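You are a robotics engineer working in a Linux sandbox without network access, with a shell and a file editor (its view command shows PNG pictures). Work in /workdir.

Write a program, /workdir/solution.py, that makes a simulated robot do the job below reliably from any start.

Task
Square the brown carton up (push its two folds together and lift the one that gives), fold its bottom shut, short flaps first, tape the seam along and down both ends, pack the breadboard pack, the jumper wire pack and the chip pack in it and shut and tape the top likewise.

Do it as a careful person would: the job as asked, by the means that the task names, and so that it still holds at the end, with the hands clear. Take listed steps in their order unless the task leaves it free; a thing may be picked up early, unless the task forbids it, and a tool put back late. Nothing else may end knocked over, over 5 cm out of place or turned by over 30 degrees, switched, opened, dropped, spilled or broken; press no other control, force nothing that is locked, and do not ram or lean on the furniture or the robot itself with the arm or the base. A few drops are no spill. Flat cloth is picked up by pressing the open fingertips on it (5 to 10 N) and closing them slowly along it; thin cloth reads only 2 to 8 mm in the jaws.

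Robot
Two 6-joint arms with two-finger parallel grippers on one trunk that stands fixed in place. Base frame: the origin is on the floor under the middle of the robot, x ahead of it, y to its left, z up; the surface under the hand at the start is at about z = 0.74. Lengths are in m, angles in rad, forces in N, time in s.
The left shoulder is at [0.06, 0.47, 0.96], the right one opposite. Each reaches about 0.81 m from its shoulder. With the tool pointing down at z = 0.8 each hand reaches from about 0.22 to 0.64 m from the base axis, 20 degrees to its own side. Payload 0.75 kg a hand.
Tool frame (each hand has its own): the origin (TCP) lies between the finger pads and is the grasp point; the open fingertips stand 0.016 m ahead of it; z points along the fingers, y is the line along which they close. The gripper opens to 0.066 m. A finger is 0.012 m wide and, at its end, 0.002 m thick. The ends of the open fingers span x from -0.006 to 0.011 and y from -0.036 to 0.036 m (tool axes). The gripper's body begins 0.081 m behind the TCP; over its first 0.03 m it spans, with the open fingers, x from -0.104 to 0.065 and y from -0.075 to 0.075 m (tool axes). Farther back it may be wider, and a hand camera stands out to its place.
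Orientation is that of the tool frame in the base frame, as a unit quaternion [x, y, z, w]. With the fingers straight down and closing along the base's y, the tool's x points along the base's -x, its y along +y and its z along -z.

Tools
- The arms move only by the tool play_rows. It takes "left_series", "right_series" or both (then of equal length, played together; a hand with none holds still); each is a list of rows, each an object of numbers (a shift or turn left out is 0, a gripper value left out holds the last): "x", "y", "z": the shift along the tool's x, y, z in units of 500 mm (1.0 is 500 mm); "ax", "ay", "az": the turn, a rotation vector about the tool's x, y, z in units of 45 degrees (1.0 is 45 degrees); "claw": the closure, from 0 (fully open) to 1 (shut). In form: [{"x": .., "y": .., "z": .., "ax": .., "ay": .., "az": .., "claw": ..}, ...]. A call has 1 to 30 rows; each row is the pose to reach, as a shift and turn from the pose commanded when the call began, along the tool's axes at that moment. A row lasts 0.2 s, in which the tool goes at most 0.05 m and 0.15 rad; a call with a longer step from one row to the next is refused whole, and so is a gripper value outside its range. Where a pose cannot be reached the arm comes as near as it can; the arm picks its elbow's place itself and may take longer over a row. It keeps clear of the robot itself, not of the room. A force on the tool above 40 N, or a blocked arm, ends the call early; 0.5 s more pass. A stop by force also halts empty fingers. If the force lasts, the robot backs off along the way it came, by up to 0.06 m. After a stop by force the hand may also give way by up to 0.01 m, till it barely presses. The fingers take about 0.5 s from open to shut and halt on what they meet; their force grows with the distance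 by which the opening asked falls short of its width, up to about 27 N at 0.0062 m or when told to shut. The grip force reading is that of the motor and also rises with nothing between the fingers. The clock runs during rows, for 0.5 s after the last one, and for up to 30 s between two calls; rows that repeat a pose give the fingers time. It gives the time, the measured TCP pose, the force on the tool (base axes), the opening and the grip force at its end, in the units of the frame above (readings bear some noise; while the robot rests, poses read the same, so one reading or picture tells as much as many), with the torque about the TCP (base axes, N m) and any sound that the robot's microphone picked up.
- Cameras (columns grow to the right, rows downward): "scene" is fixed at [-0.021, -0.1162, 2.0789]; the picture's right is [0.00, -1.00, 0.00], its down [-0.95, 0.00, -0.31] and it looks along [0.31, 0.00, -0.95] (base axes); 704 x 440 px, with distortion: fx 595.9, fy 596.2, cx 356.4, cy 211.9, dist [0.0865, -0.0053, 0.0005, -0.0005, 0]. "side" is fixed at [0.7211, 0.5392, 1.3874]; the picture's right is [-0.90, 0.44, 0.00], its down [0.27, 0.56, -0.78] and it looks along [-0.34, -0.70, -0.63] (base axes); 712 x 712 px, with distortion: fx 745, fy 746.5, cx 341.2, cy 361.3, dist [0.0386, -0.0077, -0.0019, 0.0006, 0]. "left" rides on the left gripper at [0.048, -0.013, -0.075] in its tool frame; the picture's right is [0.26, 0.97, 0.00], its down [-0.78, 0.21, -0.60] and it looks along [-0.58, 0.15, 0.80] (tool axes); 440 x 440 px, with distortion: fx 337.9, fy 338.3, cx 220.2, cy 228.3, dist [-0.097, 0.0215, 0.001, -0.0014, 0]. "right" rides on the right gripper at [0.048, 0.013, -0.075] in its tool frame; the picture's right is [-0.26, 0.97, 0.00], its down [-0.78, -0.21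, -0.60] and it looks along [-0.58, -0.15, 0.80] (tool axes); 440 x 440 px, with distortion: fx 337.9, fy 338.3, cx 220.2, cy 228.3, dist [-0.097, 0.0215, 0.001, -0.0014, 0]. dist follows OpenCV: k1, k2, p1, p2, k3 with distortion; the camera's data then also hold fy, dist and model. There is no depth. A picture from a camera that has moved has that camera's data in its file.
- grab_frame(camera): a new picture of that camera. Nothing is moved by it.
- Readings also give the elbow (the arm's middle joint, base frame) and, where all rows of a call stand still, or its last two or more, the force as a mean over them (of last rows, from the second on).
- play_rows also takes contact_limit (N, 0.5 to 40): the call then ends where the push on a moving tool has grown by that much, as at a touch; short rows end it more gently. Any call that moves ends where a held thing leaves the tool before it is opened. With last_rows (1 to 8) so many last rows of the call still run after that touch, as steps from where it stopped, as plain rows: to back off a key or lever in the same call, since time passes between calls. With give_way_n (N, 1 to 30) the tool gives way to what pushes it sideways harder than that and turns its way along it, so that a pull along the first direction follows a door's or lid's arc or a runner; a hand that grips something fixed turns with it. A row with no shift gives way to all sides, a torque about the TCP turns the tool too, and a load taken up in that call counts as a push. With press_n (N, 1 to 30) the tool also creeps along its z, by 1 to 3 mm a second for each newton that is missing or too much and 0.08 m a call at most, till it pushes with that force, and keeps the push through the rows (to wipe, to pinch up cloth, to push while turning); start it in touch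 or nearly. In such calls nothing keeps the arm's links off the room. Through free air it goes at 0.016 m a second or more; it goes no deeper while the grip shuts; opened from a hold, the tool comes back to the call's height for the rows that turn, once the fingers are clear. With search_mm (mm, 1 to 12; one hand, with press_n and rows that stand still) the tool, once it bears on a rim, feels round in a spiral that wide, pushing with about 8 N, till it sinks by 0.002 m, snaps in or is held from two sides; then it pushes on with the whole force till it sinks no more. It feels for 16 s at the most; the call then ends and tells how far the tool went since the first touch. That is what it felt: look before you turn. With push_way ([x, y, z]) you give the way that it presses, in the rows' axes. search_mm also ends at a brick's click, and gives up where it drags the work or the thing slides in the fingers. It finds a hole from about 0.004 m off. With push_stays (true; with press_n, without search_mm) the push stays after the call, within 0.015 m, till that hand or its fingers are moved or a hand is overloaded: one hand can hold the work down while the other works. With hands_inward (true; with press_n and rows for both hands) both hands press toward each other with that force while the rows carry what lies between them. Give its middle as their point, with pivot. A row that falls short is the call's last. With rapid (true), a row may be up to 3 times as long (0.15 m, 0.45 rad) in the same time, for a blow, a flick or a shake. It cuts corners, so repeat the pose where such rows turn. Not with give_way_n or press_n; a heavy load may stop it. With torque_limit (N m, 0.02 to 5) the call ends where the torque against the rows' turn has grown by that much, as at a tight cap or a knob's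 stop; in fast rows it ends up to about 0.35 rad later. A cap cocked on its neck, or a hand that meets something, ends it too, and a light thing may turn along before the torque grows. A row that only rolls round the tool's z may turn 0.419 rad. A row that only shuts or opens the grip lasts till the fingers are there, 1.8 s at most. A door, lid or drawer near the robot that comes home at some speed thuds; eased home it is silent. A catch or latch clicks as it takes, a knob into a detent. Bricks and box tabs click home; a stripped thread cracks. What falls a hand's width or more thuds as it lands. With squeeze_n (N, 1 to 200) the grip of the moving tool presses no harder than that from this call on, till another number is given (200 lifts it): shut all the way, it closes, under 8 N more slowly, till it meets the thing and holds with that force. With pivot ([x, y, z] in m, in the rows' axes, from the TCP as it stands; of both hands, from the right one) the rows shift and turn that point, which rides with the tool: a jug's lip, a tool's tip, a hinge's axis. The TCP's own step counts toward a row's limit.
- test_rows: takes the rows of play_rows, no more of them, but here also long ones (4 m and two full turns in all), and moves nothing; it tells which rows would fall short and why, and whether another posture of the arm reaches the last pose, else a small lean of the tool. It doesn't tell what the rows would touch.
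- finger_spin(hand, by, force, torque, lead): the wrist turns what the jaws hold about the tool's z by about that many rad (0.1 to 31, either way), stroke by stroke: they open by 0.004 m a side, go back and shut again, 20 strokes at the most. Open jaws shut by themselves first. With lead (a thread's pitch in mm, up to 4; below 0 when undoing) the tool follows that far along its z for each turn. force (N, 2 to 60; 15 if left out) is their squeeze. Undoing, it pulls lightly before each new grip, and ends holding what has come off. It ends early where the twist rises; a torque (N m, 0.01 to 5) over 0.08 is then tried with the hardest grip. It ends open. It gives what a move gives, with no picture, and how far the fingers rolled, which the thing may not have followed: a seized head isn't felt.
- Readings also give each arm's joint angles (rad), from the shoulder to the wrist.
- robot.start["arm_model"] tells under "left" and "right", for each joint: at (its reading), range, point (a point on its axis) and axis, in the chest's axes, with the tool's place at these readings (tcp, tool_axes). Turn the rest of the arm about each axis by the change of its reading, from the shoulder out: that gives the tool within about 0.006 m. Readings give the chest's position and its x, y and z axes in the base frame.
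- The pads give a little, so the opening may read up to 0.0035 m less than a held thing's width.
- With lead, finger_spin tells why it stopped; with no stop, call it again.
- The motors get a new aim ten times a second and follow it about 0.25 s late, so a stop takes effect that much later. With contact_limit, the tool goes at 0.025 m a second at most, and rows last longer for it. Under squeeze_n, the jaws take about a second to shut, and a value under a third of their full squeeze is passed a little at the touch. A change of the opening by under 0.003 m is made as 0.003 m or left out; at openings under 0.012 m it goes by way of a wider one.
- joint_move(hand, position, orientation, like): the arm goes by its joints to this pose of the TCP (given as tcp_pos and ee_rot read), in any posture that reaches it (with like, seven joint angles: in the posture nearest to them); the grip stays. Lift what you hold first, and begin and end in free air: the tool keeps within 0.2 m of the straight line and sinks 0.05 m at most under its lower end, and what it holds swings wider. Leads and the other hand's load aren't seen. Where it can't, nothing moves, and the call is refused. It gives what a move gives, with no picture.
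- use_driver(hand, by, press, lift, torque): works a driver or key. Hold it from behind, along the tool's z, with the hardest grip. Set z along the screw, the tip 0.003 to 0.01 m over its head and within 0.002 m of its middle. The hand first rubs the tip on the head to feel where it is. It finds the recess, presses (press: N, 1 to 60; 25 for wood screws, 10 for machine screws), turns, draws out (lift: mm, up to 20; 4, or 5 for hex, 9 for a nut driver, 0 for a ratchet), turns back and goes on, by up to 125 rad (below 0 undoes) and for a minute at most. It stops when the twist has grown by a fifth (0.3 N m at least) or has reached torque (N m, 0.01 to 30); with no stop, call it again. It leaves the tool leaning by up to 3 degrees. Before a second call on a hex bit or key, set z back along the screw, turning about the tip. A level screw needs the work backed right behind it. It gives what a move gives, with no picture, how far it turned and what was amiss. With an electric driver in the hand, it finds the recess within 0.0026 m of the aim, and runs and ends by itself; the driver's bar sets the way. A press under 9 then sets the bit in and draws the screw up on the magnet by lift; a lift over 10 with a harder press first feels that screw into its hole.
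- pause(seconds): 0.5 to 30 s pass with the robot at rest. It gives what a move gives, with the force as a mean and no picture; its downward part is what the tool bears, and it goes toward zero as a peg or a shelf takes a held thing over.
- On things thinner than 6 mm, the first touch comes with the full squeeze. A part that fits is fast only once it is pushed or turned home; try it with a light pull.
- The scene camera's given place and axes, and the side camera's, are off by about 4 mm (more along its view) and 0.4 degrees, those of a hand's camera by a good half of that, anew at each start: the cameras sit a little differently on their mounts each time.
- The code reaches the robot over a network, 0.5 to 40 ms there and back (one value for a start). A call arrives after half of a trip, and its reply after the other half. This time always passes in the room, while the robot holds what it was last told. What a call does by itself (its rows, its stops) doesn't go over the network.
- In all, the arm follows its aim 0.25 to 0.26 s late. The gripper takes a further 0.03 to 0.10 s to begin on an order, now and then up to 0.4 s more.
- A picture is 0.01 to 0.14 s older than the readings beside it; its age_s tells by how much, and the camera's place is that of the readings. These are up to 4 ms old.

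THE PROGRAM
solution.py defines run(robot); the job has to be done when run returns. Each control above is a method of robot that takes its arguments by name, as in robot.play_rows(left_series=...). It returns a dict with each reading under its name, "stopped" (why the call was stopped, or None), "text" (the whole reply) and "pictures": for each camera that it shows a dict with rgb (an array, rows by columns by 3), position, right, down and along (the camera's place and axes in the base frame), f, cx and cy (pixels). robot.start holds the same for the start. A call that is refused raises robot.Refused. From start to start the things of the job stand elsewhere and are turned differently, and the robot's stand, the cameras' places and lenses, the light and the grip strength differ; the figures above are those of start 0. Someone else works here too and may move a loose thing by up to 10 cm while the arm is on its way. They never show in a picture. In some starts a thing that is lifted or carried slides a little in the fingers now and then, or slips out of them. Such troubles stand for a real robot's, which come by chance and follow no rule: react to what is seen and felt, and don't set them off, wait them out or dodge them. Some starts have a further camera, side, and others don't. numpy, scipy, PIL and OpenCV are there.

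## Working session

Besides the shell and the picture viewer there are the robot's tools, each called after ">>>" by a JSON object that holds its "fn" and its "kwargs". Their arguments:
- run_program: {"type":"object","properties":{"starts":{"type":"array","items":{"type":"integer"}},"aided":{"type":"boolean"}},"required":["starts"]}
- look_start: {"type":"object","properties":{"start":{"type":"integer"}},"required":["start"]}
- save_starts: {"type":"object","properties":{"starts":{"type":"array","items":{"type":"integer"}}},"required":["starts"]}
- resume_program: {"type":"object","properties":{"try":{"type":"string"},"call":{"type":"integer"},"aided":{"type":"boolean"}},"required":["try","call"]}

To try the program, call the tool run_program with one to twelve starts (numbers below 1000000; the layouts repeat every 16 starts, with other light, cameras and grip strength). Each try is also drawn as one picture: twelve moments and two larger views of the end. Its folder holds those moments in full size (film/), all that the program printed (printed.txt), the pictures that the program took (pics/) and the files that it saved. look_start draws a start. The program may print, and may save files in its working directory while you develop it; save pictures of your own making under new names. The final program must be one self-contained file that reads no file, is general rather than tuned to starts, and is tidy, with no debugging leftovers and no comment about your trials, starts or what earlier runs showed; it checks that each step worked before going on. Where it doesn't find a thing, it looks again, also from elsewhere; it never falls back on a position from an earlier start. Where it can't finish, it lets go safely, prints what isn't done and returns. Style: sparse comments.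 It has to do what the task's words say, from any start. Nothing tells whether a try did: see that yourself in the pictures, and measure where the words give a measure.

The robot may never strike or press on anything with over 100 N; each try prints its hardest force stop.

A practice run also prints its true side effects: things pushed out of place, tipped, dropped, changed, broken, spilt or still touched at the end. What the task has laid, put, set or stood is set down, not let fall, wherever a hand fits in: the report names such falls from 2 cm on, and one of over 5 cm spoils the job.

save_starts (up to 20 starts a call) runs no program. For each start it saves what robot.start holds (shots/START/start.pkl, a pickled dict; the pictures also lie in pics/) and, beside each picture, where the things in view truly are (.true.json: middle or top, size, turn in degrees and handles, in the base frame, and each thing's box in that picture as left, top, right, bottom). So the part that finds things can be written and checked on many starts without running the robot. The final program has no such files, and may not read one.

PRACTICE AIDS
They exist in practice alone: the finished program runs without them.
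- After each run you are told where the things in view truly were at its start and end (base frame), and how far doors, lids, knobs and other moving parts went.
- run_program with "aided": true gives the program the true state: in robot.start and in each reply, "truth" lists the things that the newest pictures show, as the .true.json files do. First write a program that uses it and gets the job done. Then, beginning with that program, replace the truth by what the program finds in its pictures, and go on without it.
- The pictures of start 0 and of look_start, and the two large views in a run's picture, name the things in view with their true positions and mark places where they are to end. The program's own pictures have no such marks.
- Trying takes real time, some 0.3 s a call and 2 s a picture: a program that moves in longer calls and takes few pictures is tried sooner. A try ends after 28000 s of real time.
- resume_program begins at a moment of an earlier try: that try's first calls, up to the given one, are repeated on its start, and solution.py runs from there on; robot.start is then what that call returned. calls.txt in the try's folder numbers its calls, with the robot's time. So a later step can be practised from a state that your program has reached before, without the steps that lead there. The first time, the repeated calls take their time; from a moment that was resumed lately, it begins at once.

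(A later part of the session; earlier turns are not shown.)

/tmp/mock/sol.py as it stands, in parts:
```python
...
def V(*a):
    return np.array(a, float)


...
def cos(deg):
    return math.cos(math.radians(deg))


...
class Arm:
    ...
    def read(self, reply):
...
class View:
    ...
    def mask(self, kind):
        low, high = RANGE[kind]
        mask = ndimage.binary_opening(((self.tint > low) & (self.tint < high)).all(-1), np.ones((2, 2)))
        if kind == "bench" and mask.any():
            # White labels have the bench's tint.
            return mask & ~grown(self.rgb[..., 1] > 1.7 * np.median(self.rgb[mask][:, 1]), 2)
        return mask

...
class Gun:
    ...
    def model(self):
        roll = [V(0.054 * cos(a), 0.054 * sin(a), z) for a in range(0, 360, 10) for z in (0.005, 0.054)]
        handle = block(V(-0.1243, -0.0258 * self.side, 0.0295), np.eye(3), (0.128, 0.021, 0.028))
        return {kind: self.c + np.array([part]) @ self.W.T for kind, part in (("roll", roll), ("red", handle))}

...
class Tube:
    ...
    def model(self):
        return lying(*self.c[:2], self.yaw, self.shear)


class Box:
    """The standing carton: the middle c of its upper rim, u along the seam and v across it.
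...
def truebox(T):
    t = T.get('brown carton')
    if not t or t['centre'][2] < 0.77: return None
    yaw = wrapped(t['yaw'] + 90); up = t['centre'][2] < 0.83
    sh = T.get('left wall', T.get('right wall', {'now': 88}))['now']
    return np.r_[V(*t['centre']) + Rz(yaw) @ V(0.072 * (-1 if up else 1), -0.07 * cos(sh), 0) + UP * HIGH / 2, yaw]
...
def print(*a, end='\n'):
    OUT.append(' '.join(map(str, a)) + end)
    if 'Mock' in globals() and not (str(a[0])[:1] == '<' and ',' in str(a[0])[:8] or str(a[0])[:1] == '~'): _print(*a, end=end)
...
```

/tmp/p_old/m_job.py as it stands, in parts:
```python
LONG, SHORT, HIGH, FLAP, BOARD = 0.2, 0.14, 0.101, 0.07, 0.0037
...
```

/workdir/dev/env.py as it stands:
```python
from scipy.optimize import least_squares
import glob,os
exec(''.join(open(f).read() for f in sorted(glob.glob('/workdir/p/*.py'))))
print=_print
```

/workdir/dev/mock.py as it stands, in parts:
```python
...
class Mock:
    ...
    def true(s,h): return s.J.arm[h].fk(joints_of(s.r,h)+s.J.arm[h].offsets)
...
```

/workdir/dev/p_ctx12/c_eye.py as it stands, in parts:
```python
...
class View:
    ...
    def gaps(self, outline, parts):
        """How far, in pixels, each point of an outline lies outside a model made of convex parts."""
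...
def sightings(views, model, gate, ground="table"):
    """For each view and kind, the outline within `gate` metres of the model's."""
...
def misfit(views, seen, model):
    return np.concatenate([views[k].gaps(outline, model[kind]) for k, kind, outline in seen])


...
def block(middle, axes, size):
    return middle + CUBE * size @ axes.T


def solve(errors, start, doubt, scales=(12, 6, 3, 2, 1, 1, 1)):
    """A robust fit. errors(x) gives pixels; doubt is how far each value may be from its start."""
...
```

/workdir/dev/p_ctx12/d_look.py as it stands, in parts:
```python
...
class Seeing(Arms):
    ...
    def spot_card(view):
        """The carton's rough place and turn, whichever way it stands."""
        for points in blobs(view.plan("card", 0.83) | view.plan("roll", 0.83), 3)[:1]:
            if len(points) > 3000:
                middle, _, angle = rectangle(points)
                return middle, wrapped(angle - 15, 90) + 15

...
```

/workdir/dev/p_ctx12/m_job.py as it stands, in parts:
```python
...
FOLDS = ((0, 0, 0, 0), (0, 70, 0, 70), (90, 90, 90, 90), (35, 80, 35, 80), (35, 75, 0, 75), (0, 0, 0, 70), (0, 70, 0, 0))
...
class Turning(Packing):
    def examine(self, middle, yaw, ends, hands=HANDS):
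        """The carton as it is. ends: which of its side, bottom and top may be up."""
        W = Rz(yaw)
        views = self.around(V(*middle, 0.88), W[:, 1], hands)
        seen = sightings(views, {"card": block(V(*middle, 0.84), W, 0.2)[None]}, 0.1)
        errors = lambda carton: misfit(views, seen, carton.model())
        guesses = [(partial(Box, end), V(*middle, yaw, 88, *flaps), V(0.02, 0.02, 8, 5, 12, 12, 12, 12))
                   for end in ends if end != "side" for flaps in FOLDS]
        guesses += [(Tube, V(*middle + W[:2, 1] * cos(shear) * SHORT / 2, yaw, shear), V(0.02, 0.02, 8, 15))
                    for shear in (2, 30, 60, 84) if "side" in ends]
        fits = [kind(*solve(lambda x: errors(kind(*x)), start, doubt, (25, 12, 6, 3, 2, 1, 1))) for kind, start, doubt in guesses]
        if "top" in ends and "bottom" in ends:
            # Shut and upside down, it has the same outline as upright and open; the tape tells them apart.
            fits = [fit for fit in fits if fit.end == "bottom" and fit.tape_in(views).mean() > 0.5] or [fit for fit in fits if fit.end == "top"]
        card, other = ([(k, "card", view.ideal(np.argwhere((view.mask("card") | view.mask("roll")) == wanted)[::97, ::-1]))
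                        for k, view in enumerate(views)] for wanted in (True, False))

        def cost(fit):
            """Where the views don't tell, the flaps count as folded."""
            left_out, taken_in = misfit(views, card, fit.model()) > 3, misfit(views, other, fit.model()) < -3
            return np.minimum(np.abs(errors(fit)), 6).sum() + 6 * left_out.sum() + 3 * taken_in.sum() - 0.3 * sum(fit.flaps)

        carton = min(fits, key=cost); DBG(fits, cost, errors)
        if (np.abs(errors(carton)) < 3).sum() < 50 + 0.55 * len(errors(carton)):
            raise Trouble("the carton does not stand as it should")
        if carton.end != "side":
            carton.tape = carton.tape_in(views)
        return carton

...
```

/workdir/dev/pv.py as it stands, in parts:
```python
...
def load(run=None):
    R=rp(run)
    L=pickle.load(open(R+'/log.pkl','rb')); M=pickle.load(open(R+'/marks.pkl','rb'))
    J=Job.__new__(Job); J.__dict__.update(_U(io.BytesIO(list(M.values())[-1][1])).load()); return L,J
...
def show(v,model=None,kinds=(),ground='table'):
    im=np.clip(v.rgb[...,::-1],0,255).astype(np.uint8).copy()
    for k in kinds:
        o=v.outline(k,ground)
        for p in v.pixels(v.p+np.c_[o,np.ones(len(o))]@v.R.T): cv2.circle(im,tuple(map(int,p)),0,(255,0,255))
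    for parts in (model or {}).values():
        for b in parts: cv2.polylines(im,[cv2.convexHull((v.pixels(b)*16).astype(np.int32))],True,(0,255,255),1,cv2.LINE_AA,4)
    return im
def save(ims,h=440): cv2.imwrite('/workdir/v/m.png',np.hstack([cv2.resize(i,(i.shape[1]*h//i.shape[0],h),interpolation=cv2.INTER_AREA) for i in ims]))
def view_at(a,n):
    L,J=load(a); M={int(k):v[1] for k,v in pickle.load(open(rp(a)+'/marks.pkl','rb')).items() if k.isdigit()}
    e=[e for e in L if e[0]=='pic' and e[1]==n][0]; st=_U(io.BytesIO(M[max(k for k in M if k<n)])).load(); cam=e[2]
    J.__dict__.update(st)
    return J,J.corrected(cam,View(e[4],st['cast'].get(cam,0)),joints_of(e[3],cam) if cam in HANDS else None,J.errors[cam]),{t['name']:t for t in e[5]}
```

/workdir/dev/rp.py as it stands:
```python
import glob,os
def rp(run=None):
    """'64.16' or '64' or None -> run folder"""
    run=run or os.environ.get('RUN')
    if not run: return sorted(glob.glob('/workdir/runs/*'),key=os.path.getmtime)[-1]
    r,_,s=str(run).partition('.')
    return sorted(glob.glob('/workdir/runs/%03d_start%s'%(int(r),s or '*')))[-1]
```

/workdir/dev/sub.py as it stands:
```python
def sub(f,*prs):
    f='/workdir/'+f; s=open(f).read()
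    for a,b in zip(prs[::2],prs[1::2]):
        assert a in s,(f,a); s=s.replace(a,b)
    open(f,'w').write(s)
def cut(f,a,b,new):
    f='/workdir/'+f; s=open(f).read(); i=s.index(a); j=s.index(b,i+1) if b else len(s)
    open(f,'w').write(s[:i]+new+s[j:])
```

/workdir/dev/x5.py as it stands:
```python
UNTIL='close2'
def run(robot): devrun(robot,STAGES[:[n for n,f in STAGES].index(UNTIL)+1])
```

```bash
cd /workdir && ./mk dev/x5.py 81.27 end flip; grep -v "^ *$" runs/078_start30/dev.txt | cut -c1-200 | tail -12; ls runs/078_start30/pics | tail -12 | tr '\n' ' '; sed -n '/^class View/,/^def fitted/p' p/c_eye.py
```

```text
resume 081_start27 323
<pop@142> lw=28 | 343,-42,742 y-91 t0 | L 347,57,747 e 3,2,0 P 1,-12,-2 | R 344,-265,815 e 0,0,0 P -0,12,-1 
    82:1401 82:1405 82:1428 62:3585 n670 0.89
[side] 351,-76 y1 s83  T err 4,-2,0 <@166> lw=82 | 347,-74,742 y-89 t0 
== stand 166
    0,-1,2,3:1827 0,88,1,1:2164 31,88,-1,90:3470 -4,-1,-6,84:3944 n730 0.86
[bottom] 340,-76 y1 s93 0,-1,2,3 T.............. err 3,3,0 <@193> lw=87 | 265,-77,861 y-89 t90 
== short 193
    31,69,-9,83:3586 1,69,-6,78:3688 1,69,1,-16:4442 33,71,14,82:4460 n697 0.53
Trying again: the carton does not stand as it should.
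!!@212 the carton does not stand as it should [('find_carton', 1126), ('examine', 1120)]
    29,69,-8,77:3494 -14,68,-8,81:3937 29,70,19,77:4361 -14,6,1,82:4538 n696 0.53
EXC Trouble('the carton does not stand as it should') [('<lambda>', 1883), ('fold', 1731), ('until', 1698), ('find_carton', 1126), ('new', 1859), ('examine', 1120)] call 223
237_right.json 237_right.png 239_scene.json 239_scene.png 245_scene.json 245_scene.png 247_left.json 247_left.png 248_right.json 248_right.png 250_scene.json 250_scene.png class View:
    def __init__(self, picture, cast=0.0):
        self.p = V(*picture["position"])
        self.R = Rot.from_matrix(np.column_stack([picture[k] for k in ("right", "down", "along")])).as_matrix()
        self.f = picture["f"]
        self.K = np.array([[self.f, 0, picture["cx"]], [0, picture.get("fy", self.f), picture["cy"]], [0, 0, 1]])
        self.dist = V(*picture.get("dist", [0] * 5))
        self.rgb = cv2.GaussianBlur(np.asarray(picture["rgb"], np.float32), (0, 0), 0.7) + 4
        self.tint = np.log(self.rgb[..., ::2] / self.rgb[..., 1:2]) - cast
        table = self.mask("table")
        more = np.median(self.tint[table], 0) - TINT["table"] if table.mean() > 0.08 else 0.0
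        self.tint, self.cast = self.tint - more, cast + more

    def moved(self, R, shift):
        """The same picture, with the camera turned about its middle and shifted."""
        view = copy.copy(self)
        view.R, view.p = R @ self.R, self.p + shift
        return view

    def mask(self, kind):
        low, high = RANGE[kind]
        mask = ndimage.binary_opening(((self.tint > low) & (self.tint < high)).all(-1), np.ones((2, 2)))
        if kind == "bench" and mask.any():
            # White labels have the bench's tint.
            return mask & ~grown(self.rgb[..., 1] > 1.7 * np.median(self.rgb[mask][:, 1]), 2)
        return mask

    def ideal(self, pixels):
        """Pixels as directions (x, y, 1) in the camera's axes."""
        if not len(pixels):
            return np.zeros((0, 2))
        return cv2.undistortPoints(np.asarray(pixels, float).reshape(-1, 1, 2), self.K, self.dist).reshape(-1, 2)

    def flat(self, points):
        local = (points - self.p) @ self.R
        return local[..., :2] / np.maximum(local[..., 2:], 0.02)

    def pixels(self, points):
        xy = self.flat(points)
        r2 = np.minimum((xy ** 2).sum(-1, keepdims=True), 1.5)
        return xy * (1 + self.dist[0] * r2 + self.dist[1] * r2 ** 2) * np.diag(self.K)[:2] + self.K[:2, 2]

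    def at_height(self, xy, z):
        rays = np.c_[xy, np.ones(len(xy))] @ self.R.T
        return self.p + rays * ((z - self.p[2]) / np.minimum(rays[:, 2:], -0.01))

    def plan(self, kind, z):
        """The mask of this kind on the grid, as if all lay at the height z."""
        pixels = self.pixels(np.dstack([GRID, np.full(GRID.shape[:2], z)])).astype(np.float32)
        return cv2.remap(self.mask(kind).astype(np.uint8), pixels, None, cv2.INTER_NEAREST) > 0

    def outline(self, kind, ground="table"):
        way = TINT[kind] - TINT[ground]
        level = (self.tint - TINT[ground]) @ way / (way @ way) - 0.5
        both = grown(self.mask(kind), 2) & grown(self.mask(ground), 2)
        found = []
        for dx, dy in ((1, 0), (0, 1)):
            ahead = np.roll(level, (-dy, -dx), (0, 1))
            y, x = np.nonzero((both & (level * ahead < 0))[:-1, :-1])
            part = level[y, x] / (level[y, x] - ahead[y, x])
            found.append(np.c_[x + dx * part, y + dy * part])
        return self.ideal(np.vstack(found))

    def gaps(self, outline, parts):
        """How far, in pixels, each point of an outline lies outside a model made of convex parts."""
        gaps = np.full(len(outline), 9.0)
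        for corners in self.flat(parts):
            hull = corners[cv2.convexHull(corners.astype(np.float32), returnPoints=False)[:, 0]]
            sides = np.roll(hull, -1, 0) - hull
            normals = sides[:, ::-1] * (1, -1) / (np.hypot(*sides.T)[:, None] + 1e-12)
            gaps = np.minimum(gaps, (normals @ outline.T - (normals * hull).sum(1)[:, None]).max(0))
        return gaps * self.f - BLEED

    def traced(self, corners, outline):
        """The share of a convex part's edge along which the outline runs."""
        hull = cv2.convexHull(self.flat(corners).astype(np.float32))[:, 0]
        sides = np.roll(hull, -1, 0) - hull
        edge = np.vstack([p + side * np.linspace(0, 1, 1 + min(int(np.hypot(*side) * self.f / 2), 300), False)[:, None]
                          for p, side in zip(hull, sides)])
        shown = (np.abs(edge * self.f) < self.K[:2, 2]).all(1).mean()
        near = max(2 / self.f, 0.002 / np.linalg.norm(corners.mean(0) - self.p))
        return (KDTree(outline).query(edge)[0] < near).mean() / max(shown, 0.7) if len(outline) else 0.0

    def fills(self, corners, kind):
        """Whether this kind covers much of a convex part, and ends with it."""
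        inside = np.zeros(self.tint.shape[:2], np.uint8)
        cv2.fillConvexPoly(inside, cv2.convexHull(np.round(self.pixels(corners)).astype(np.int32)), 1)
        mask, n = self.mask(kind), max(2, round(inside.sum() ** 0.5 / 12))
        rim = grown(inside, 3 * n) & ~grown(inside, n)
        return inside.any() and mask[inside > 0].mean() > 0.15 and mask[rim].mean() < 0.05


def blobs(mask, join=0):
    """The grid points of each patch in a mask, the largest first."""
    labels, n = ndimage.label(grown(mask, join))
    return sorted((GRID[(labels == k + 1) & mask] for k in range(n)), key=len, reverse=True)


def rectangle(points):
    """The middle, the sides and the long side's turn of the smallest rectangle round the points."""
    middle, sides, angle = cv2.minAreaRect(points.astype(np.float32))
    return V(*middle), V(max(sides), min(sides)), angle + 90 * (sides[0] < sides[1])


def wrapped(angle, period=180):
    return (angle + period / 2) % period - period / 2


def sightings(views, model, gate, ground="table"):
    """For each view and kind, the outline within `gate` metres of the model's."""
    found = []
    for k, view in enumerate(views):
        for kind, parts in model.items():
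            outline = view.outline(kind, ground)
            near = np.abs(view.gaps(outline, parts)) < gate * view.f / np.linalg.norm(parts.mean((0, 1)) - view.p)
            found.append((k, kind, outline[near][::1 + near.sum() // 300]))
    return found


def misfit(views, seen, model):
    return np.concatenate([views[k].gaps(outline, model[kind]) for k, kind, outline in seen])


def fitted(views, model, start, doubt, gate=0.02, ground="table"):
```

>>> {"fn": "resume_program", "kwargs": {"try": "081_start27", "call": 323, "aided": true}}

```text
start 27: the program ran to its end; ended at 904 s after 287 calls; force stops 0; side effects: none; picture: runs/082_start27/film.png
truly, at the start (base frame, m): brown carton middle [0.411, -0.099, 0.742], turned -104.0 degrees; breadboard pack middle [0.571, 0.13, 0.75], turned 115.0 degrees; brown carton inside top [0.368, -0.089, 0.813], turned -104.0 degrees; jumper wire pack middle [0.364, 0.147, 0.753], turned -15.0 degrees; chip pack middle [0.248, 0.061, 0.752], turned 123.0 degrees; brown carton back wall middle [0.378, -0.235, 0.751], turned to 178.0 degrees (shut 90.0, open 0.0); brown carton back bottom flap middle [0.294, -0.215, 0.751], turned to 0.0 degrees (shut 90.0, open 0.0); brown carton back top flap middle [0.462, -0.255, 0.751], turned to 0.0 degrees (shut 90.0, open 0.0); brown carton front bottom flap middle [0.327, -0.079, 0.742], turned to 0.0 degrees (shut 90.0, open 0.0); brown carton left wall middle [0.418, -0.07, 0.748], turned to 2.0 degrees (shut 90.0, open 0.0); brown carton left bottom flap middle [0.338, -0.05, 0.748], turned to 0.0 degrees (shut 90.0, open 0.0); brown carton front top flap middle [0.495, -0.119, 0.742], turned to 0.0 degrees (shut 90.0, open 0.0); brown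 carton left top flap middle [0.498, -0.089, 0.748], turned to 0.0 degrees (shut 90.0, open 0.0); red tape gun middle [0.363, -0.434, 0.769], turned 8.0 degrees; red meter lead middle [0.57, 0.408, 0.806]; black meter lead middle [0.576, 0.406, 0.806]
truly, at the end (base frame, m): brown carton middle [0.39, -0.081, 0.792], turned -50.0 degrees; red tape gun middle [0.378, -0.44, 0.769], turned 1.0 degrees; brown carton back top flap middle [0.311, -0.155, 0.843], turned to 90.1 degrees (shut 90.0, open 0.0); brown carton right top flap middle [0.378, -0.181, 0.839], turned to 90.0 degrees (shut 90.0, open 0.0); brown carton back wall middle [0.284, -0.178, 0.792], turned to 92.6 degrees (shut 90.0, open 0.0); brown carton right wall middle [0.402, -0.207, 0.792], turned to 87.4 degrees (shut 90.0, open 0.0); brown carton left top flap middle [0.296, -0.077, 0.839], turned to 90.0 degrees (shut 90.0, open 0.0); brown carton left wall middle [0.272, -0.051, 0.792], turned to 87.4 degrees (shut 90.0, open 0.0); brown carton front top flap middle [0.363, -0.104, 0.843], turned to 90.3 degrees (shut 90.0, open 0.0); brown carton right bottom flap middle [0.378, -0.181, 0.745], turned to 89.7 degrees (shut 90.0, open 0.0); brown carton back bottom flap middle [0.311, -0.155, 0.742], turned to 90.0 degrees (shut 90.0, open 0.0); red meter lead middle [0.57, 0.408, 0.806]; black meter lead middle [0.576, 0.406, 0.806]
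truly, parts that move: brown carton back wall turns from 90 (shut) to 0 (open) degrees: 178 at the start, 91.8 to 178 on the way, 92.6 at the end; brown carton back bottom flap turns from 90 (shut) to 0 (open) degrees: 0 at the start, -0.4 to 90.4 on the way, 90 at the end; brown carton back top flap turns from 90 (shut) to 0 (open) degrees: 0 at the start, -2.5 to 90.4 on the way, 90.1 at the end; brown carton front bottom flap turns from 90 (shut) to 0 (open) degrees: 0 at the start, -0.6 to 90.3 on the way, 90 at the end; brown carton left wall turns from 90 (shut) to 0 (open) degrees: 2 at the start, 2 to 88.2 on the way, 87.4 at the end; brown carton left bottom flap turns from 90 (shut) to 0 (open) degrees: 0 at the start, 0 to 97.9 on the way, 89.7 at the end; brown carton front top flap turns from 90 (shut) to 0 (open) degrees: 0 at the start, -3.6 to 90.4 on the way, 90.3 at the end; brown carton left top flap turns from 90 (shut) to 0 (open) degrees: 0 at the start, 0 to 131.2 on the way, 90 at the end
```

```bash
cd /workdir && sed -n '/== close2/,$p' runs/082_start27/dev.txt | cut -c1-120 | head -60; cat dev/pv.py; grep -n "^TINT\|^RANGE" -A4 p/c_eye.py | head -14
```

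```text
== close2 502
    90,90,90,90:759 33,80,37,80:1010 33,75,-8,75:1309 1,70,-6,70:1459 n428 0.98
[top] 342,-141 y39 s90 90,90,90,90 T..........#... err 1,1,-0 <@544> bbf=90 btf=90 fbf=90 ftf=90 lbf=90 ltf=90 lw=87 rbf
<gun@547> ('407,-424', 'y5 s1') true 372,-438,769 y5 t0 err -0,-1
<-141,-47,-52@562> ro 0,-136,-35 sl -1,-0,-0 e 4,5,12 P -1,1,3 w18 | -1,-0,0 39
<-124,-47,-52@563> ro -4,-120,-47 sl -1,-0,-1 e -1,3,0 P -2,3,6 w18 | -1,-0,0 39
~<-118,-46,-52@564> ro -6,-116,-48 sl -2,-1,0 e -1,2,1 P -1,5,6 w21 | -1,-0,0 39
<-117,-34,-52@565> ro -5,-116,-39 sl -2,-1,2 e -0,5,-0 P -1,3,7 w23 | -1,-0,0 39
<-117,-20,-52@566> ro -4,-116,-22 sl -2,-1,2 e 1,5,1 P -1,2,7 w23 | -1,-0,0 39
<-117,-6,-52@567> ro -3,-116,-10 sl -2,-1,2 e -0,4,1 P -2,3,6 w23 | -1,-0,0 39
<-116,24,-28@568> ro 2,-123,24 sl -2,1,2 e 1,-3,0 P -4,2,5 w21 | -1,-0,0 39
<-96,22,14@570> ro 2,-104,21 sl -1,1,1 e 2,-5,-0 P -1,0,3 w21 | -1,-0,0 39
~<-96,12,14@571> ro 1,-99,12 sl 1,0,1 e 1,-2,2 P 1,0,-10 w21 | -1,-0,0 39
~<-45,12,12@572> ro 1,-51,13 sl -0,-1,1 e 5,-5,3 P 2,2,-7 w21 | -1,-0,0 39
~~<30,12,12@577> ro -4,34,12 sl -1,-1,1 e 2,5,3 P 2,3,-8 w21 | -1,-0,0 39
~~<96,12,14@578> ro -1,96,12 sl -0,-1,1 e 1,1,3 P 1,3,-8 w21 | -1,-0,0 39
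<112,16,50@579> ro -5,107,10 sl 0,-0,0 e -4,-4,-4 P 2,3,5 w18 | -1,-0,0 39
<120,-4,82@580> ro -3,117,-4 sl 0,0,-1 e -2,-1,5 P 3,4,0 w18 | -1,-0,0 39
<120,-8,82@581> ro -2,118,-15 sl -0,-0,-0 e 1,-1,-2 P -3,-5,1 w18 | -1,-0,0 39
<118,-10,82@582> ro -3,117,-16 sl 0,-0,-0 e -0,0,-2 P -1,-10,2 w18 | -1,-0,0 39
~<116,-10,82@583> ro -5,117,-21 sl 1,-1,-2 e -1,-0,-0 P -4,-10,3 w23 | -1,-0,0 39
<115,-20,82@584> ro -15,118,-43 sl 4,-5,-7 e -2,-8,-4 P -2,-8,6 w35 | -1,-0,0 39
<115,-32,82@585> ro -8,118,-39 sl 4,-6,-7 e 1,-9,-2 P -1,-3,5 w35 | -1,-0,0 39
<115,-46,82@586> ro -9,118,-48 sl 4,-5,-6 e -1,-10,1 P -3,-7,7 w35 | -1,-0,0 39
<130,-38,66@587> ro -10,145,-43 sl 4,-6,-6 e -2,0,-2 P 1,1,4 w35 | -1,-0,0 39
<144,-20,54@588> ro -6,165,-25 sl 4,-5,-7 e 1,2,-4 P -3,-5,6 w35 | -1,-0,0 39
<144,20,36@589> ro -2,167,26 sl 3,-4,-6 e 1,2,-1 P -3,-5,4 w35 | -1,-0,0 39
snap<144,70,15@590> ro 9,169,86 sl 1,-0,-6 e 1,5,2 P -3,-3,3 w30 | -1,-0,0 39
<-40,100,15@591> ro 1,-21,112 sl -2,-0,-5 e 0,1,3 P -2,-1,4 w30 | -1,-0,0 39
    90,90,90,90:1480 17,80,33,80:1711 18,75,-5,75:2192 4,70,-9,70:2659 n765 0.96
[top] 338,-128 y40 s90 90,90,90,90 T############## err 1,2,-0 <@606> bbf=90 btf=90 ftf=90 ltf=90 lw=87 rbf=90 rtf=90 | 3
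<gun@609> ('413,-429', 'y1 s1') true 378,-440,769 y1 t0 err -1,-1
# helpers to inspect logged pictures: exec this; R, L(og), J (state), views(cam)
import pickle,sys,io
exec(open('/workdir/dev/env.py').read())
exec(open('/workdir/dev/rp.py').read())
def load(run=None):
    R=rp(run)
    L=pickle.load(open(R+'/log.pkl','rb')); M=pickle.load(open(R+'/marks.pkl','rb'))
    J=Job.__new__(Job); J.__dict__.update(_U(io.BytesIO(list(M.values())[-1][1])).load()); return L,J
def pics(L,J,cam,lo=0,hi=9999): return [(e[1],J.corrected(cam,View(e[4],J.cast.get(cam,0)),joints_of(e[3],cam) if cam in HANDS else None,J.errors.get(cam,np.zeros(6))),e[5]) for e in L if e[0]=='pic' and e[2]==cam and lo<=e[1]<=hi]
def show(v,model=None,kinds=(),ground='table'):
    im=np.clip(v.rgb[...,::-1],0,255).astype(np.uint8).copy()
    for k in kinds:
        o=v.outline(k,ground)
        for p in v.pixels(v.p+np.c_[o,np.ones(len(o))]@v.R.T): cv2.circle(im,tuple(map(int,p)),0,(255,0,255))
    for parts in (model or {}).values():
        for b in parts: cv2.polylines(im,[cv2.convexHull((v.pixels(b)*16).astype(np.int32))],True,(0,255,255),1,cv2.LINE_AA,4)
    return im
def save(ims,h=440): cv2.imwrite('/workdir/v/m.png',np.hstack([cv2.resize(i,(i.shape[1]*h//i.shape[0],h),interpolation=cv2.INTER_AREA) for i in ims]))
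def view_at(a,n):
    L,J=load(a); M={int(k):v[1] for k,v in pickle.load(open(rp(a)+'/marks.pkl','rb')).items() if k.isdigit()}
    e=[e for e in L if e[0]=='pic' and e[1]==n][0]; st=_U(io.BytesIO(M[max(k for k in M if k<n)])).load(); cam=e[2]
    J.__dict__.update(st)
    return J,J.corrected(cam,View(e[4],st['cast'].get(cam,0)),joints_of(e[3],cam) if cam in HANDS else None,J.errors[cam]),{t['name']:t for t in e[5]}
5:TINT = {"table": V(-0.24, -0.28), "bench": V(-0.04, 0.07), "card": V(0.27, -0.45), "roll": V(0.45, -0.9),
6-        "red": V(0.8, -0.25), "blue": V(-0.4, 0.35), "green": V(-0.7, -0.6)}
7:RANGE = {"table": ((-0.42, -0.45), (-0.1, -0.12)), "bench": ((-0.15, -0.04), (0.04, 0.19)),
8-         "card": ((0.17, -0.7), (0.42, -0.33)), "roll": ((0.33, -2), (0.75, -0.74)),
9-         "red": ((0.7, -0.6), (3, 0.2)), "blue": ((-2, 0.24), (-0.2, 2)), "green": ((-3, -2), (-0.55, -0.42))}
10-CUBE = np.array([[a, b, c] for a in (-0.5, 0.5) for b in (-0.5, 0.5) for c in (-0.5, 0.5)])
11-CELL, BLEED = 0.002, 0.3
```

```bash
cd /workdir && python3 - <<'E'
exec(open('dev/pv.py').read())
L,J=load('78.30')
ns=[(e[1],e[2]) for e in L if e[0]=='pic' and 200<e[1]<213]; print(ns, J.cast)
ims=[]
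for n,c in ns[-3:]:
    J,v,T=view_at('78.30',n); im=show(v,Box('bottom',0.332,-0.074,1,90,0,68,0,68).model(),['card'])
    m=v.mask('card'); t=v.mask('table'); print(n,c,v.cast,m.mean(),t.mean(),np.median(v.tint[m],0))
    if c=='scene': im=im[60:380,190:510]
    ims.append(im)
save(ims)
E
```

```text
[(207, 'scene'), (209, 'left'), (210, 'right'), (212, 'scene')] {'scene': array([-0.002 , -0.0364]), 'left': array([ 0.0187, -0.0239]), 'right': array([ 0.018 , -0.0299])}
209 left [ 0.0216 -0.02  ] 0.26303719008264465 0.31048037190082645 [ 0.2688 -0.4721]
210 right [ 0.0168 -0.0314] 0.21820764462809916 0.34239152892561986 [ 0.2797 -0.5017]
212 scene [-0.0019 -0.0363] 0.03749031508264463 0.25288933367768596 [ 0.2947 -0.4535]
```

View /workdir/v/m.png

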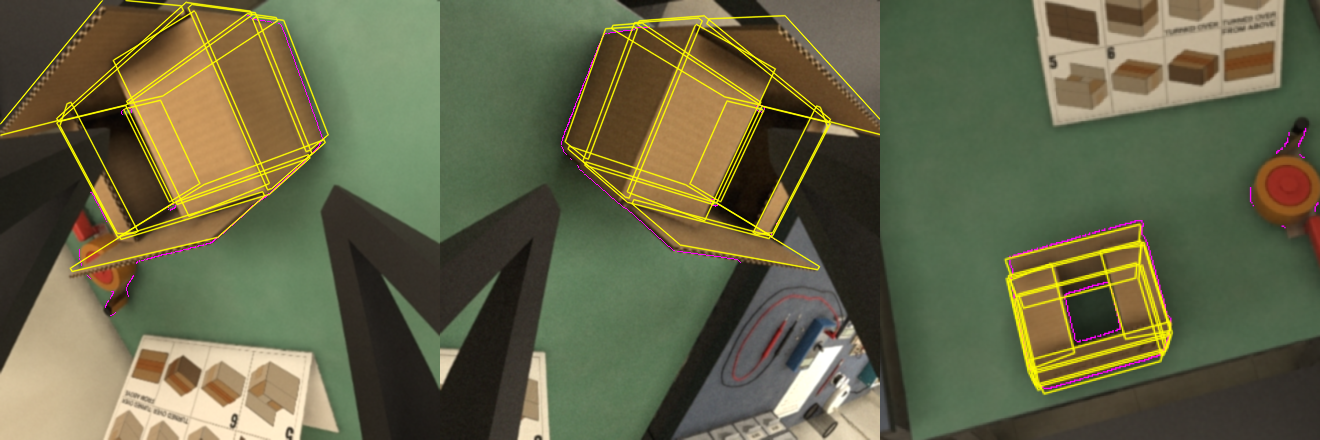

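```bash
cd /workdir && sed -n '/^def fitted/,/^def carton/p' p/c_eye.py | head -40; sed -n '/def around/,/def search/p' p/d_look.py; python3 - <<'E'
exec(open('dev/pv.py').read())
views=[view_at('78.30',n)[1] for n in (212,209,210)]
T=view_at('78.30',212)[2]; tb=truebox({k.replace('brown carton ',''):v for k,v in T.items()}); print(tb)
seen=sightings(views,{"card":block(V(0.335,-0.074,0.84),np.eye(3),0.2)[None]},0.1)
for b in (Box('bottom',tb[0],tb[1],tb[3],90,0,68,0,68),):
  for k,kind,o in seen:
    g=views[k].gaps(o,b.model()['card']); print(k,len(o),np.histogram(g,[-999,-20,-6,-3,3,6,20,999])[0])
x=solve(lambda x:misfit(views,seen,Box('bottom',*x).model()),V(0.335,-0.074,0,88,0,70,0,70),V(0.02,0.02,8,5,12,12,12,12),(25,12,6,3,2,1,1)); print(x.round(3))
for k,kind,o in seen:
    g=views[k].gaps(o,Box('bottom',*x).model()['card']); print(k,len(o),np.histogram(g,[-999,-20,-6,-3,3,6,20,999])[0])
E
grep -n "cal\|^\[" runs/078_start30/dev.txt | head -3 | cut -c1-150
```

```text
def fitted(views, model, start, doubt, gate=0.02, ground="table"):
    """The values that make the model's outline fit the views, and how many points agree."""
    seen = sightings(views, model(*start), gate, ground)
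    values = solve(lambda x: misfit(views, seen, model(*x)), V(*start), V(*doubt))
    return values, int((np.abs(misfit(views, seen, model(*values))) < 1.5).sum())


def block(middle, axes, size):
    return middle + CUBE * size @ axes.T


def solve(errors, start, doubt, scales=(12, 6, 3, 2, 1, 1, 1)):
    """A robust fit. errors(x) gives pixels; doubt is how far each value may be from its start."""
    x, ones = np.zeros(len(start)), np.eye(len(start))
    for scale in scales:
        e = errors(start + x * doubt)
        slopes = np.array([errors(start + (x + 0.002 * one) * doubt) - e for one in ones]) / 0.002
        step = np.zeros(len(x))
        for _ in range(4):
            weighed = slopes * 0.2 / (scale ** 2 + (e + step @ slopes) ** 2)
            step = -np.linalg.solve(weighed @ slopes.T + ones, weighed @ e + x)
        x += step
    return start + x * doubt


# The things

LONG, SHORT, HIGH, FLAP, BOARD = 0.2, 0.14, 0.101, 0.07, 0.0037
SLOT = 0.004


def carton(middle, axes, shear=90, bottom=(0, 0, 0, 0), top=(0, 0, 0, 0)):
    def around(self, middle, u, hands=HANDS):
        """Views of the carton from its ends and from above."""
        goals = {}
        for h in hands:
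            a, target = self.arm[h], middle + SIDE[h] * u * 0.03
            poses = [a.fk(q) for q in self.vantages(h, target, (0.33,))]
            goals[h] = (*max(poses, key=lambda pose: -pose[1] @ SIGHT @ (SIDE[h] * u + UP), default=(REST[h], DOWN)), 0)
            a.use(np.zeros(3))
        self.swing(goals, hold=2)
        views = [self.look(h) for h in hands]
        self.rest(hands)
        return views + [self.look()]

    def unmoved(self, carton):
        """A last look before the hands touch the carton."""
        view = self.look()
        gaps = np.abs(misfit([view], sightings([view], carton.model(), 0.11), carton.model()))
        if (gaps > 4).sum() > 30 + 0.25 * len(gaps):
            raise Trouble("the carton has been moved")

    def search(self, what, spot, hands=HANDS):
[ 0.3321 -0.0778  0.9115  2.    ]
0 212 [  0   0  33 177   2   0   0]
1 218 [  0   0  26 100  46  27  19]
2 262 [  0  25  38  73 125   1   0]
[ 0.335 -0.076  1.776 92.909 -0.058 69.218  1.602 81.   ]
0 212 [  0   0   0 212   0   0   0]
1 218 [  0   1  60 128   3   9  17]
2 262 [  0   0   5 257   0   0   0]
1:== cal 0
2:cal -0,1,-0,2,1,-3 -0,0,-0,-2,2,-2
11:[side] 351,-76 y1 s83  T err 4,-2,0 <@166> lw=82 | 347,-74,742 y-89 t0 
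```

```bash
cd /workdir && sed -n '/def search/,/def spot_pack/p' p/d_look.py | head -64; python3 - <<'E'
exec(open('dev/pv.py').read())
J,v,T=view_at('78.30',207)
print(J.spot_card(v))
E
```

```text
    def search(self, what, spot, hands=HANDS):
        """spot(view) finds the thing or gives None. Looks from above first, then with the hands."""
        found = spot(self.look())
        for h in hands:
            if found is not None:
                break
            for target in SURVEY[h]:
                for q in self.vantages(h, target)[:found is None]:
                    self.peer(h, q)
                    found = spot(self.look(h))
                    found = spot(self.look()) if found is None else found
            self.rest([h])
        if found is None:
            raise Unseen(f"the {what} is not to be seen")
        return found

    @staticmethod
    def spot_card(view):
        """The carton's rough place and turn, whichever way it stands."""
        for points in blobs(view.plan("card", 0.83) | view.plan("roll", 0.83), 3)[:1]:
            if len(points) > 3000:
                middle, _, angle = rectangle(points)
                return middle, wrapped(angle - 15, 90) + 15

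    @staticmethod
    def spot_flat(view):
        for points in blobs(view.plan("card", TABLE + 0.01), 2)[:1]:
            middle, sides, angle = rectangle(points)
            if np.abs(sides - (0.34, 0.24)).max() < 0.05:
                yaw = wrapped(angle - 90)
                return fitted([view], lying, (*middle + Rz(yaw)[:2, 1] * SHORT / 2, yaw), (0.02, 0.02, 5))[0]

    @staticmethod
    def spot_gun(view):
        best, found, red = 0.7, None, GRID[view.plan("red", TABLE + 0.04)]
        roll = view.plan("roll", TABLE + 0.05) & (GRID[..., 0] < 0.68)
        for side, points in ((side, points) for side, join in ((1, 2), (-1, 16)) for points in blobs(roll, join)[:3]):
            if len(points) > 450 + 250 * side:
                (x, y), _ = cv2.minEnclosingCircle(points[np.linalg.norm(points - np.median(points, 0), axis=1) < 0.07].astype(np.float32))
                covered = lambda yaw: (np.abs((red - (x, y)) @ Rz(yaw)[:2, :2] + (0.125, 0.026 * side)) < (0.06, 0.015)).all(1).sum()
                gun = Gun(x, y, max(range(-180, 180, 5), key=covered), side).refitted([view], 0.02)[0]
                shares = [view.traced(parts[0], view.outline(kind)) for kind, parts in gun.model().items()]
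                if min(shares) > 0.2 and sum(shares) > best:
                    best, found = sum(shares), gun
        return found

    @staticmethod
    def spot_roll(view):
        """However the gun has come to rest: a point on the line of sight to its roll, that line, and the way to its handle."""
        z = TABLE + 0.06
        roll, red = view.plan("roll", z), view.plan("red", z) & (GRID[..., 1] < 0.1)
        bulk = ndimage.gaussian_filter((roll | red) * 1.0, 12) * (grown(red, 30) & grown(roll, 20))
        if bulk.max() > 0.35:
            middle = V(*GRID[bulk == bulk.max()][0], z)
            return middle, unit(middle - view.p), unit(V(*GRID[red].mean(0), z) - middle)

    @staticmethod
    def spot_pack(name, view):
(array([ 0.356, -0.081]), 0.0)
```

```bash
cd /workdir && python3 - <<'E'
exec(open('dev/pv.py').read())
np.set_printoptions(precision=3,suppress=True,linewidth=150)
views=[view_at('78.30',n)[1] for n in (209,210,212)]
seen=sightings(views,{"card":block(V(0.356,-0.081,0.84),np.eye(3),0.2)[None]},0.1)
err=lambda x:misfit(views,seen,Box('bottom',*x).model())
for x0 in (0.356,0.345,0.335,0.32):
  for sc in ((25,12,6,3,2,1,1),(25,25,12,12,6,3,2,1,1)):
    x=solve(err,V(x0,-0.081,0,88,0,70,0,70),V(0.02,0.02,8,5,12,12,12,12),sc); print(x0,x,(abs(err(x))<3).mean().round(2))
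E
```

```text
0.356 [  0.356  -0.077 -10.1    81.193   1.384  68.837  -5.804  78.252] 0.61
0.356 [ 0.352 -0.076 -7.658 83.66   1.386 68.825 -9.423 76.833] 0.6
0.345 [ 0.335 -0.076  1.642 93.091 -0.132 69.248  1.539 80.738] 0.87
0.345 [ 0.335 -0.076  1.641 93.092 -0.132 69.249  1.539 80.769] 0.87
0.335 [ 0.335 -0.076  1.641 93.092 -0.134 69.248  1.541 80.744] 0.87
0.335 [ 0.335 -0.076  1.641 93.092 -0.134 69.248  1.541 80.747] 0.87
0.32 [ 0.335 -0.076  1.636 93.091 -0.142 69.256  1.545 80.799] 0.87
0.32 [ 0.335 -0.076  1.636 93.09  -0.141 69.256  1.545 80.798] 0.87
```

```bash
cd /workdir && python3 - <<'E'
exec(open('dev/sub.py').read())
cut('p/m_job.py','        guesses = [(partial(Box, end)','        if "top" in ends and','''        fits = []
        for x, y in V(*middle) + np.outer((0, -0.025, 0.02), (1, 0)):
            guesses = [(partial(Box, end), V(x, y, yaw, 88, *flaps), V(0.02, 0.02, 8, 5, 12, 12, 12, 12))
                       for end in ends if end != "side" for flaps in FOLDS]
            guesses += [(Tube, V(*V(x, y) + W[:2, 1] * cos(shear) * SHORT / 2, yaw, shear), V(0.02, 0.02, 8, 15))
                        for shear in (2, 30, 60, 84) if "side" in ends]
            fits += [kind(*solve(lambda x: errors(kind(*x)), start, doubt, (25, 12, 6, 3, 2, 1, 1))) for kind, start, doubt in guesses]
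            if max((np.abs(errors(fit)) < 3).mean() for fit in fits) > 0.85:
                break
''')
E
sed -n '/    def drag/,/^    def [a-z_]*(/p' p/e_packs.py; grep -v "^ *$" runs/078_start29/dev.txt | cut -c1-200 | tail -8 | head -4; python3 - <<'E'
import json
for n in range(16):
    T=json.load(open(f'/workdir/shots/{n}/pics/000_scene.true.json')); T=T if isinstance(T,list) else T.get('things',T)
    d={t['name']:t for t in T}; c=d['brown carton']; g=d['red tape gun']
    k=[k for k in c if k in('centre','middle')][0]; y=[k for k in c if k in ('yaw','turn')][0]
    print(n,c[k][:2],round(c[y]+90),g[k][:2],g[y],end=' | ' if n%2==0 else '\n')
E
```

```text
    def drag(self, moves, force=6.0):
        """Press a fingertip on something and draw it along the table. moves: hand -> (from, to)."""

        def pose(h, p):
            home = SHOULDER[h] - p
            turn = Rz(math.degrees(math.atan2(-SIDE[h] * home[0], SIDE[h] * home[1])))
            for R in (turn @ leaning(h, tilt) for tilt in range(10, 47, 6)):
                if self.reaches(h, [p - R @ self.arm[h].tip + UP * z for z in (0, 0.07)], R):
                    break
            return p, R

        for h in moves:
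            self.arm[h].use(V(0.002, SIDE[h] * 0.0345, 0.016))
        self.swing({h: (start + UP * 0.07, pose(h, start)[1], 0) for h, (start, _) in moves.items()})
        self.steer({h: (start + UP * 0.006,) for h, (start, _) in moves.items()})
        for part in (0, 0.5, 1, 1):
            self.steer({h: pose(h, start + (end - start) * part) for h, (start, end) in moves.items()},
                       {h: -UP * force for h in moves}, step=0.012 if part else 0.004, by_force=False)
        for h in moves:
            self.arm[h].relax()
        self.go({h: [(self.arm[h].at + UP * 0.01,), (self.arm[h].at + UP * 0.07,)] for h in moves})
        self.rest(moves)

    def find_pack(self, name):
!!@178 the left arm cannot reach [ 0.449 -0.16   0.81 ] [('<lambda>', 1725), ('square', 1183), ('place_flat', 1135), ('drag', 874), ('order', 231)]
    2:2100 2:2100 54:5930 83:6298 n776 0.92
[side] 435,-212 y-5 s2  T err 3,-2,-1 <@196> rw=2 | 432,-210,742 y-94 t0 
Trying again: the left arm cannot reach [ 0.447 -0.159  0.81 ].
0 [0.324, -0.124] -12 [0.428, -0.483] 2.0 | 1 [0.415, -0.155] 17 [0.521, -0.517] 12.0
2 [0.365, -0.16] 0 [0.414, -0.511] 10.0 | Traceback (most recent call last):
  File "<stdin>", line 4, in <module>
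KeyError: 'red tape gun'
```

```bash
cd /workdir && python3 - <<'E'
import json
for n in range(16):
    T=json.load(open(f'/workdir/shots/{n}/pics/000_scene.true.json')); T=T if isinstance(T,list) else T.get('things',T)
    d={t['name']:t for t in T}; c=d['brown carton']; g=d.get('red tape gun',{'centre':[0,0],'yaw':0})
    print(n,c['centre'][:2],round(c['yaw']+90),g['centre'][:2],g['yaw'],end=' | ' if n%2==0 else '\n')
E
head -12 runs/078_start29/dev.txt | cut -c1-150; python3 - <<'E'
exec(open('/workdir/dev/pv.py').read())
L,J=load('78.29')
last=None
for e in L:
    T=e[5] if e[0]=='pic' else e[2].get('truth',[])
    for t in T:
        if t['name']=='brown carton':
            s=(np.round(t['centre'][:2],2).tolist(),round(t['yaw']+90))
            if s!=last: print(e[1] if e[0]=='pic' else e[3],s); last=s
E
sed -n '/def reaches/,/^$/p' p/e_packs.py; sed -n '/^def leaning/,/^$/p' p/*.py
```

```text
0 [0.324, -0.124] -12 [0.428, -0.483] 2.0 | 1 [0.415, -0.155] 17 [0.521, -0.517] 12.0
2 [0.365, -0.16] 0 [0.414, -0.511] 10.0 | 3 [0.487, -0.042] 17 [0, 0] 0
4 [0.365, -0.11] 0 [0.414, -0.461] 10.0 | 5 [0.49, -0.1] 4 [0.494, -0.435] 28.0
6 [0.311, -0.117] -1 [0.502, -0.425] 23.0 | 7 [0.362, -0.149] -23 [0.499, -0.485] 15.0
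8 [0.365, -0.11] 0 [0, 0] 0 | 9 [0.391, -0.126] -21 [0.434, -0.502] 10.0
10 [0.346, -0.127] 23 [0.468, -0.469] 9.0 | 11 [0.411, -0.099] -14 [0.362, -0.434] 8.0
12 [0.354, -0.138] 17 [0.493, -0.441] 13.0 | 13 [0.432, -0.21] -4 [0.424, -0.537] 16.0
14 [0.485, -0.087] -7 [0.441, -0.464] -1.0 | 15 [0.423, -0.164] 4 [0.44, -0.52] 25.0
== cal 0
cal 1,0,0,-2,-1,-1 -0,-0,1,-0,1,-1
== park 43
<pick@60> chip 371,64,752 14 0,0 ('1,1,7', 1)
<pick@78> brea 605,80,750 174 180,-36 ('10,0,10', 1)
<pick@85> jump 519,-20,753 87 False False
drag 1 93
<pick@108> jump 471,67,753 89 180,0 ('1,-1,8', 1)
== square 116
Trying again: the left arm cannot reach [ 0.449 -0.161  0.825].
!!@118 the left arm cannot reach [ 0.449 -0.161  0.825] [('<lambda>', 1725), ('square', 1183), ('place_flat', 1135), ('drag', 874), ('order', 231)]
    2:2092 2:2093 54:6080 85:6419 n776 0.91
1 ([0.43, -0.21], -4)
    def reaches(self, h, points, R):
        a = self.arm[h]
        return all(a.margin(q) > 0.08 and q[2] > 0.58 and q[4] > 0.2 for q in (a.posture(p, R) for p in points))

def leaning(h, tilt):
    """The hand points down and leans out to its own side."""
    return Rx(-SIDE[h] * tilt) @ DOWN
```

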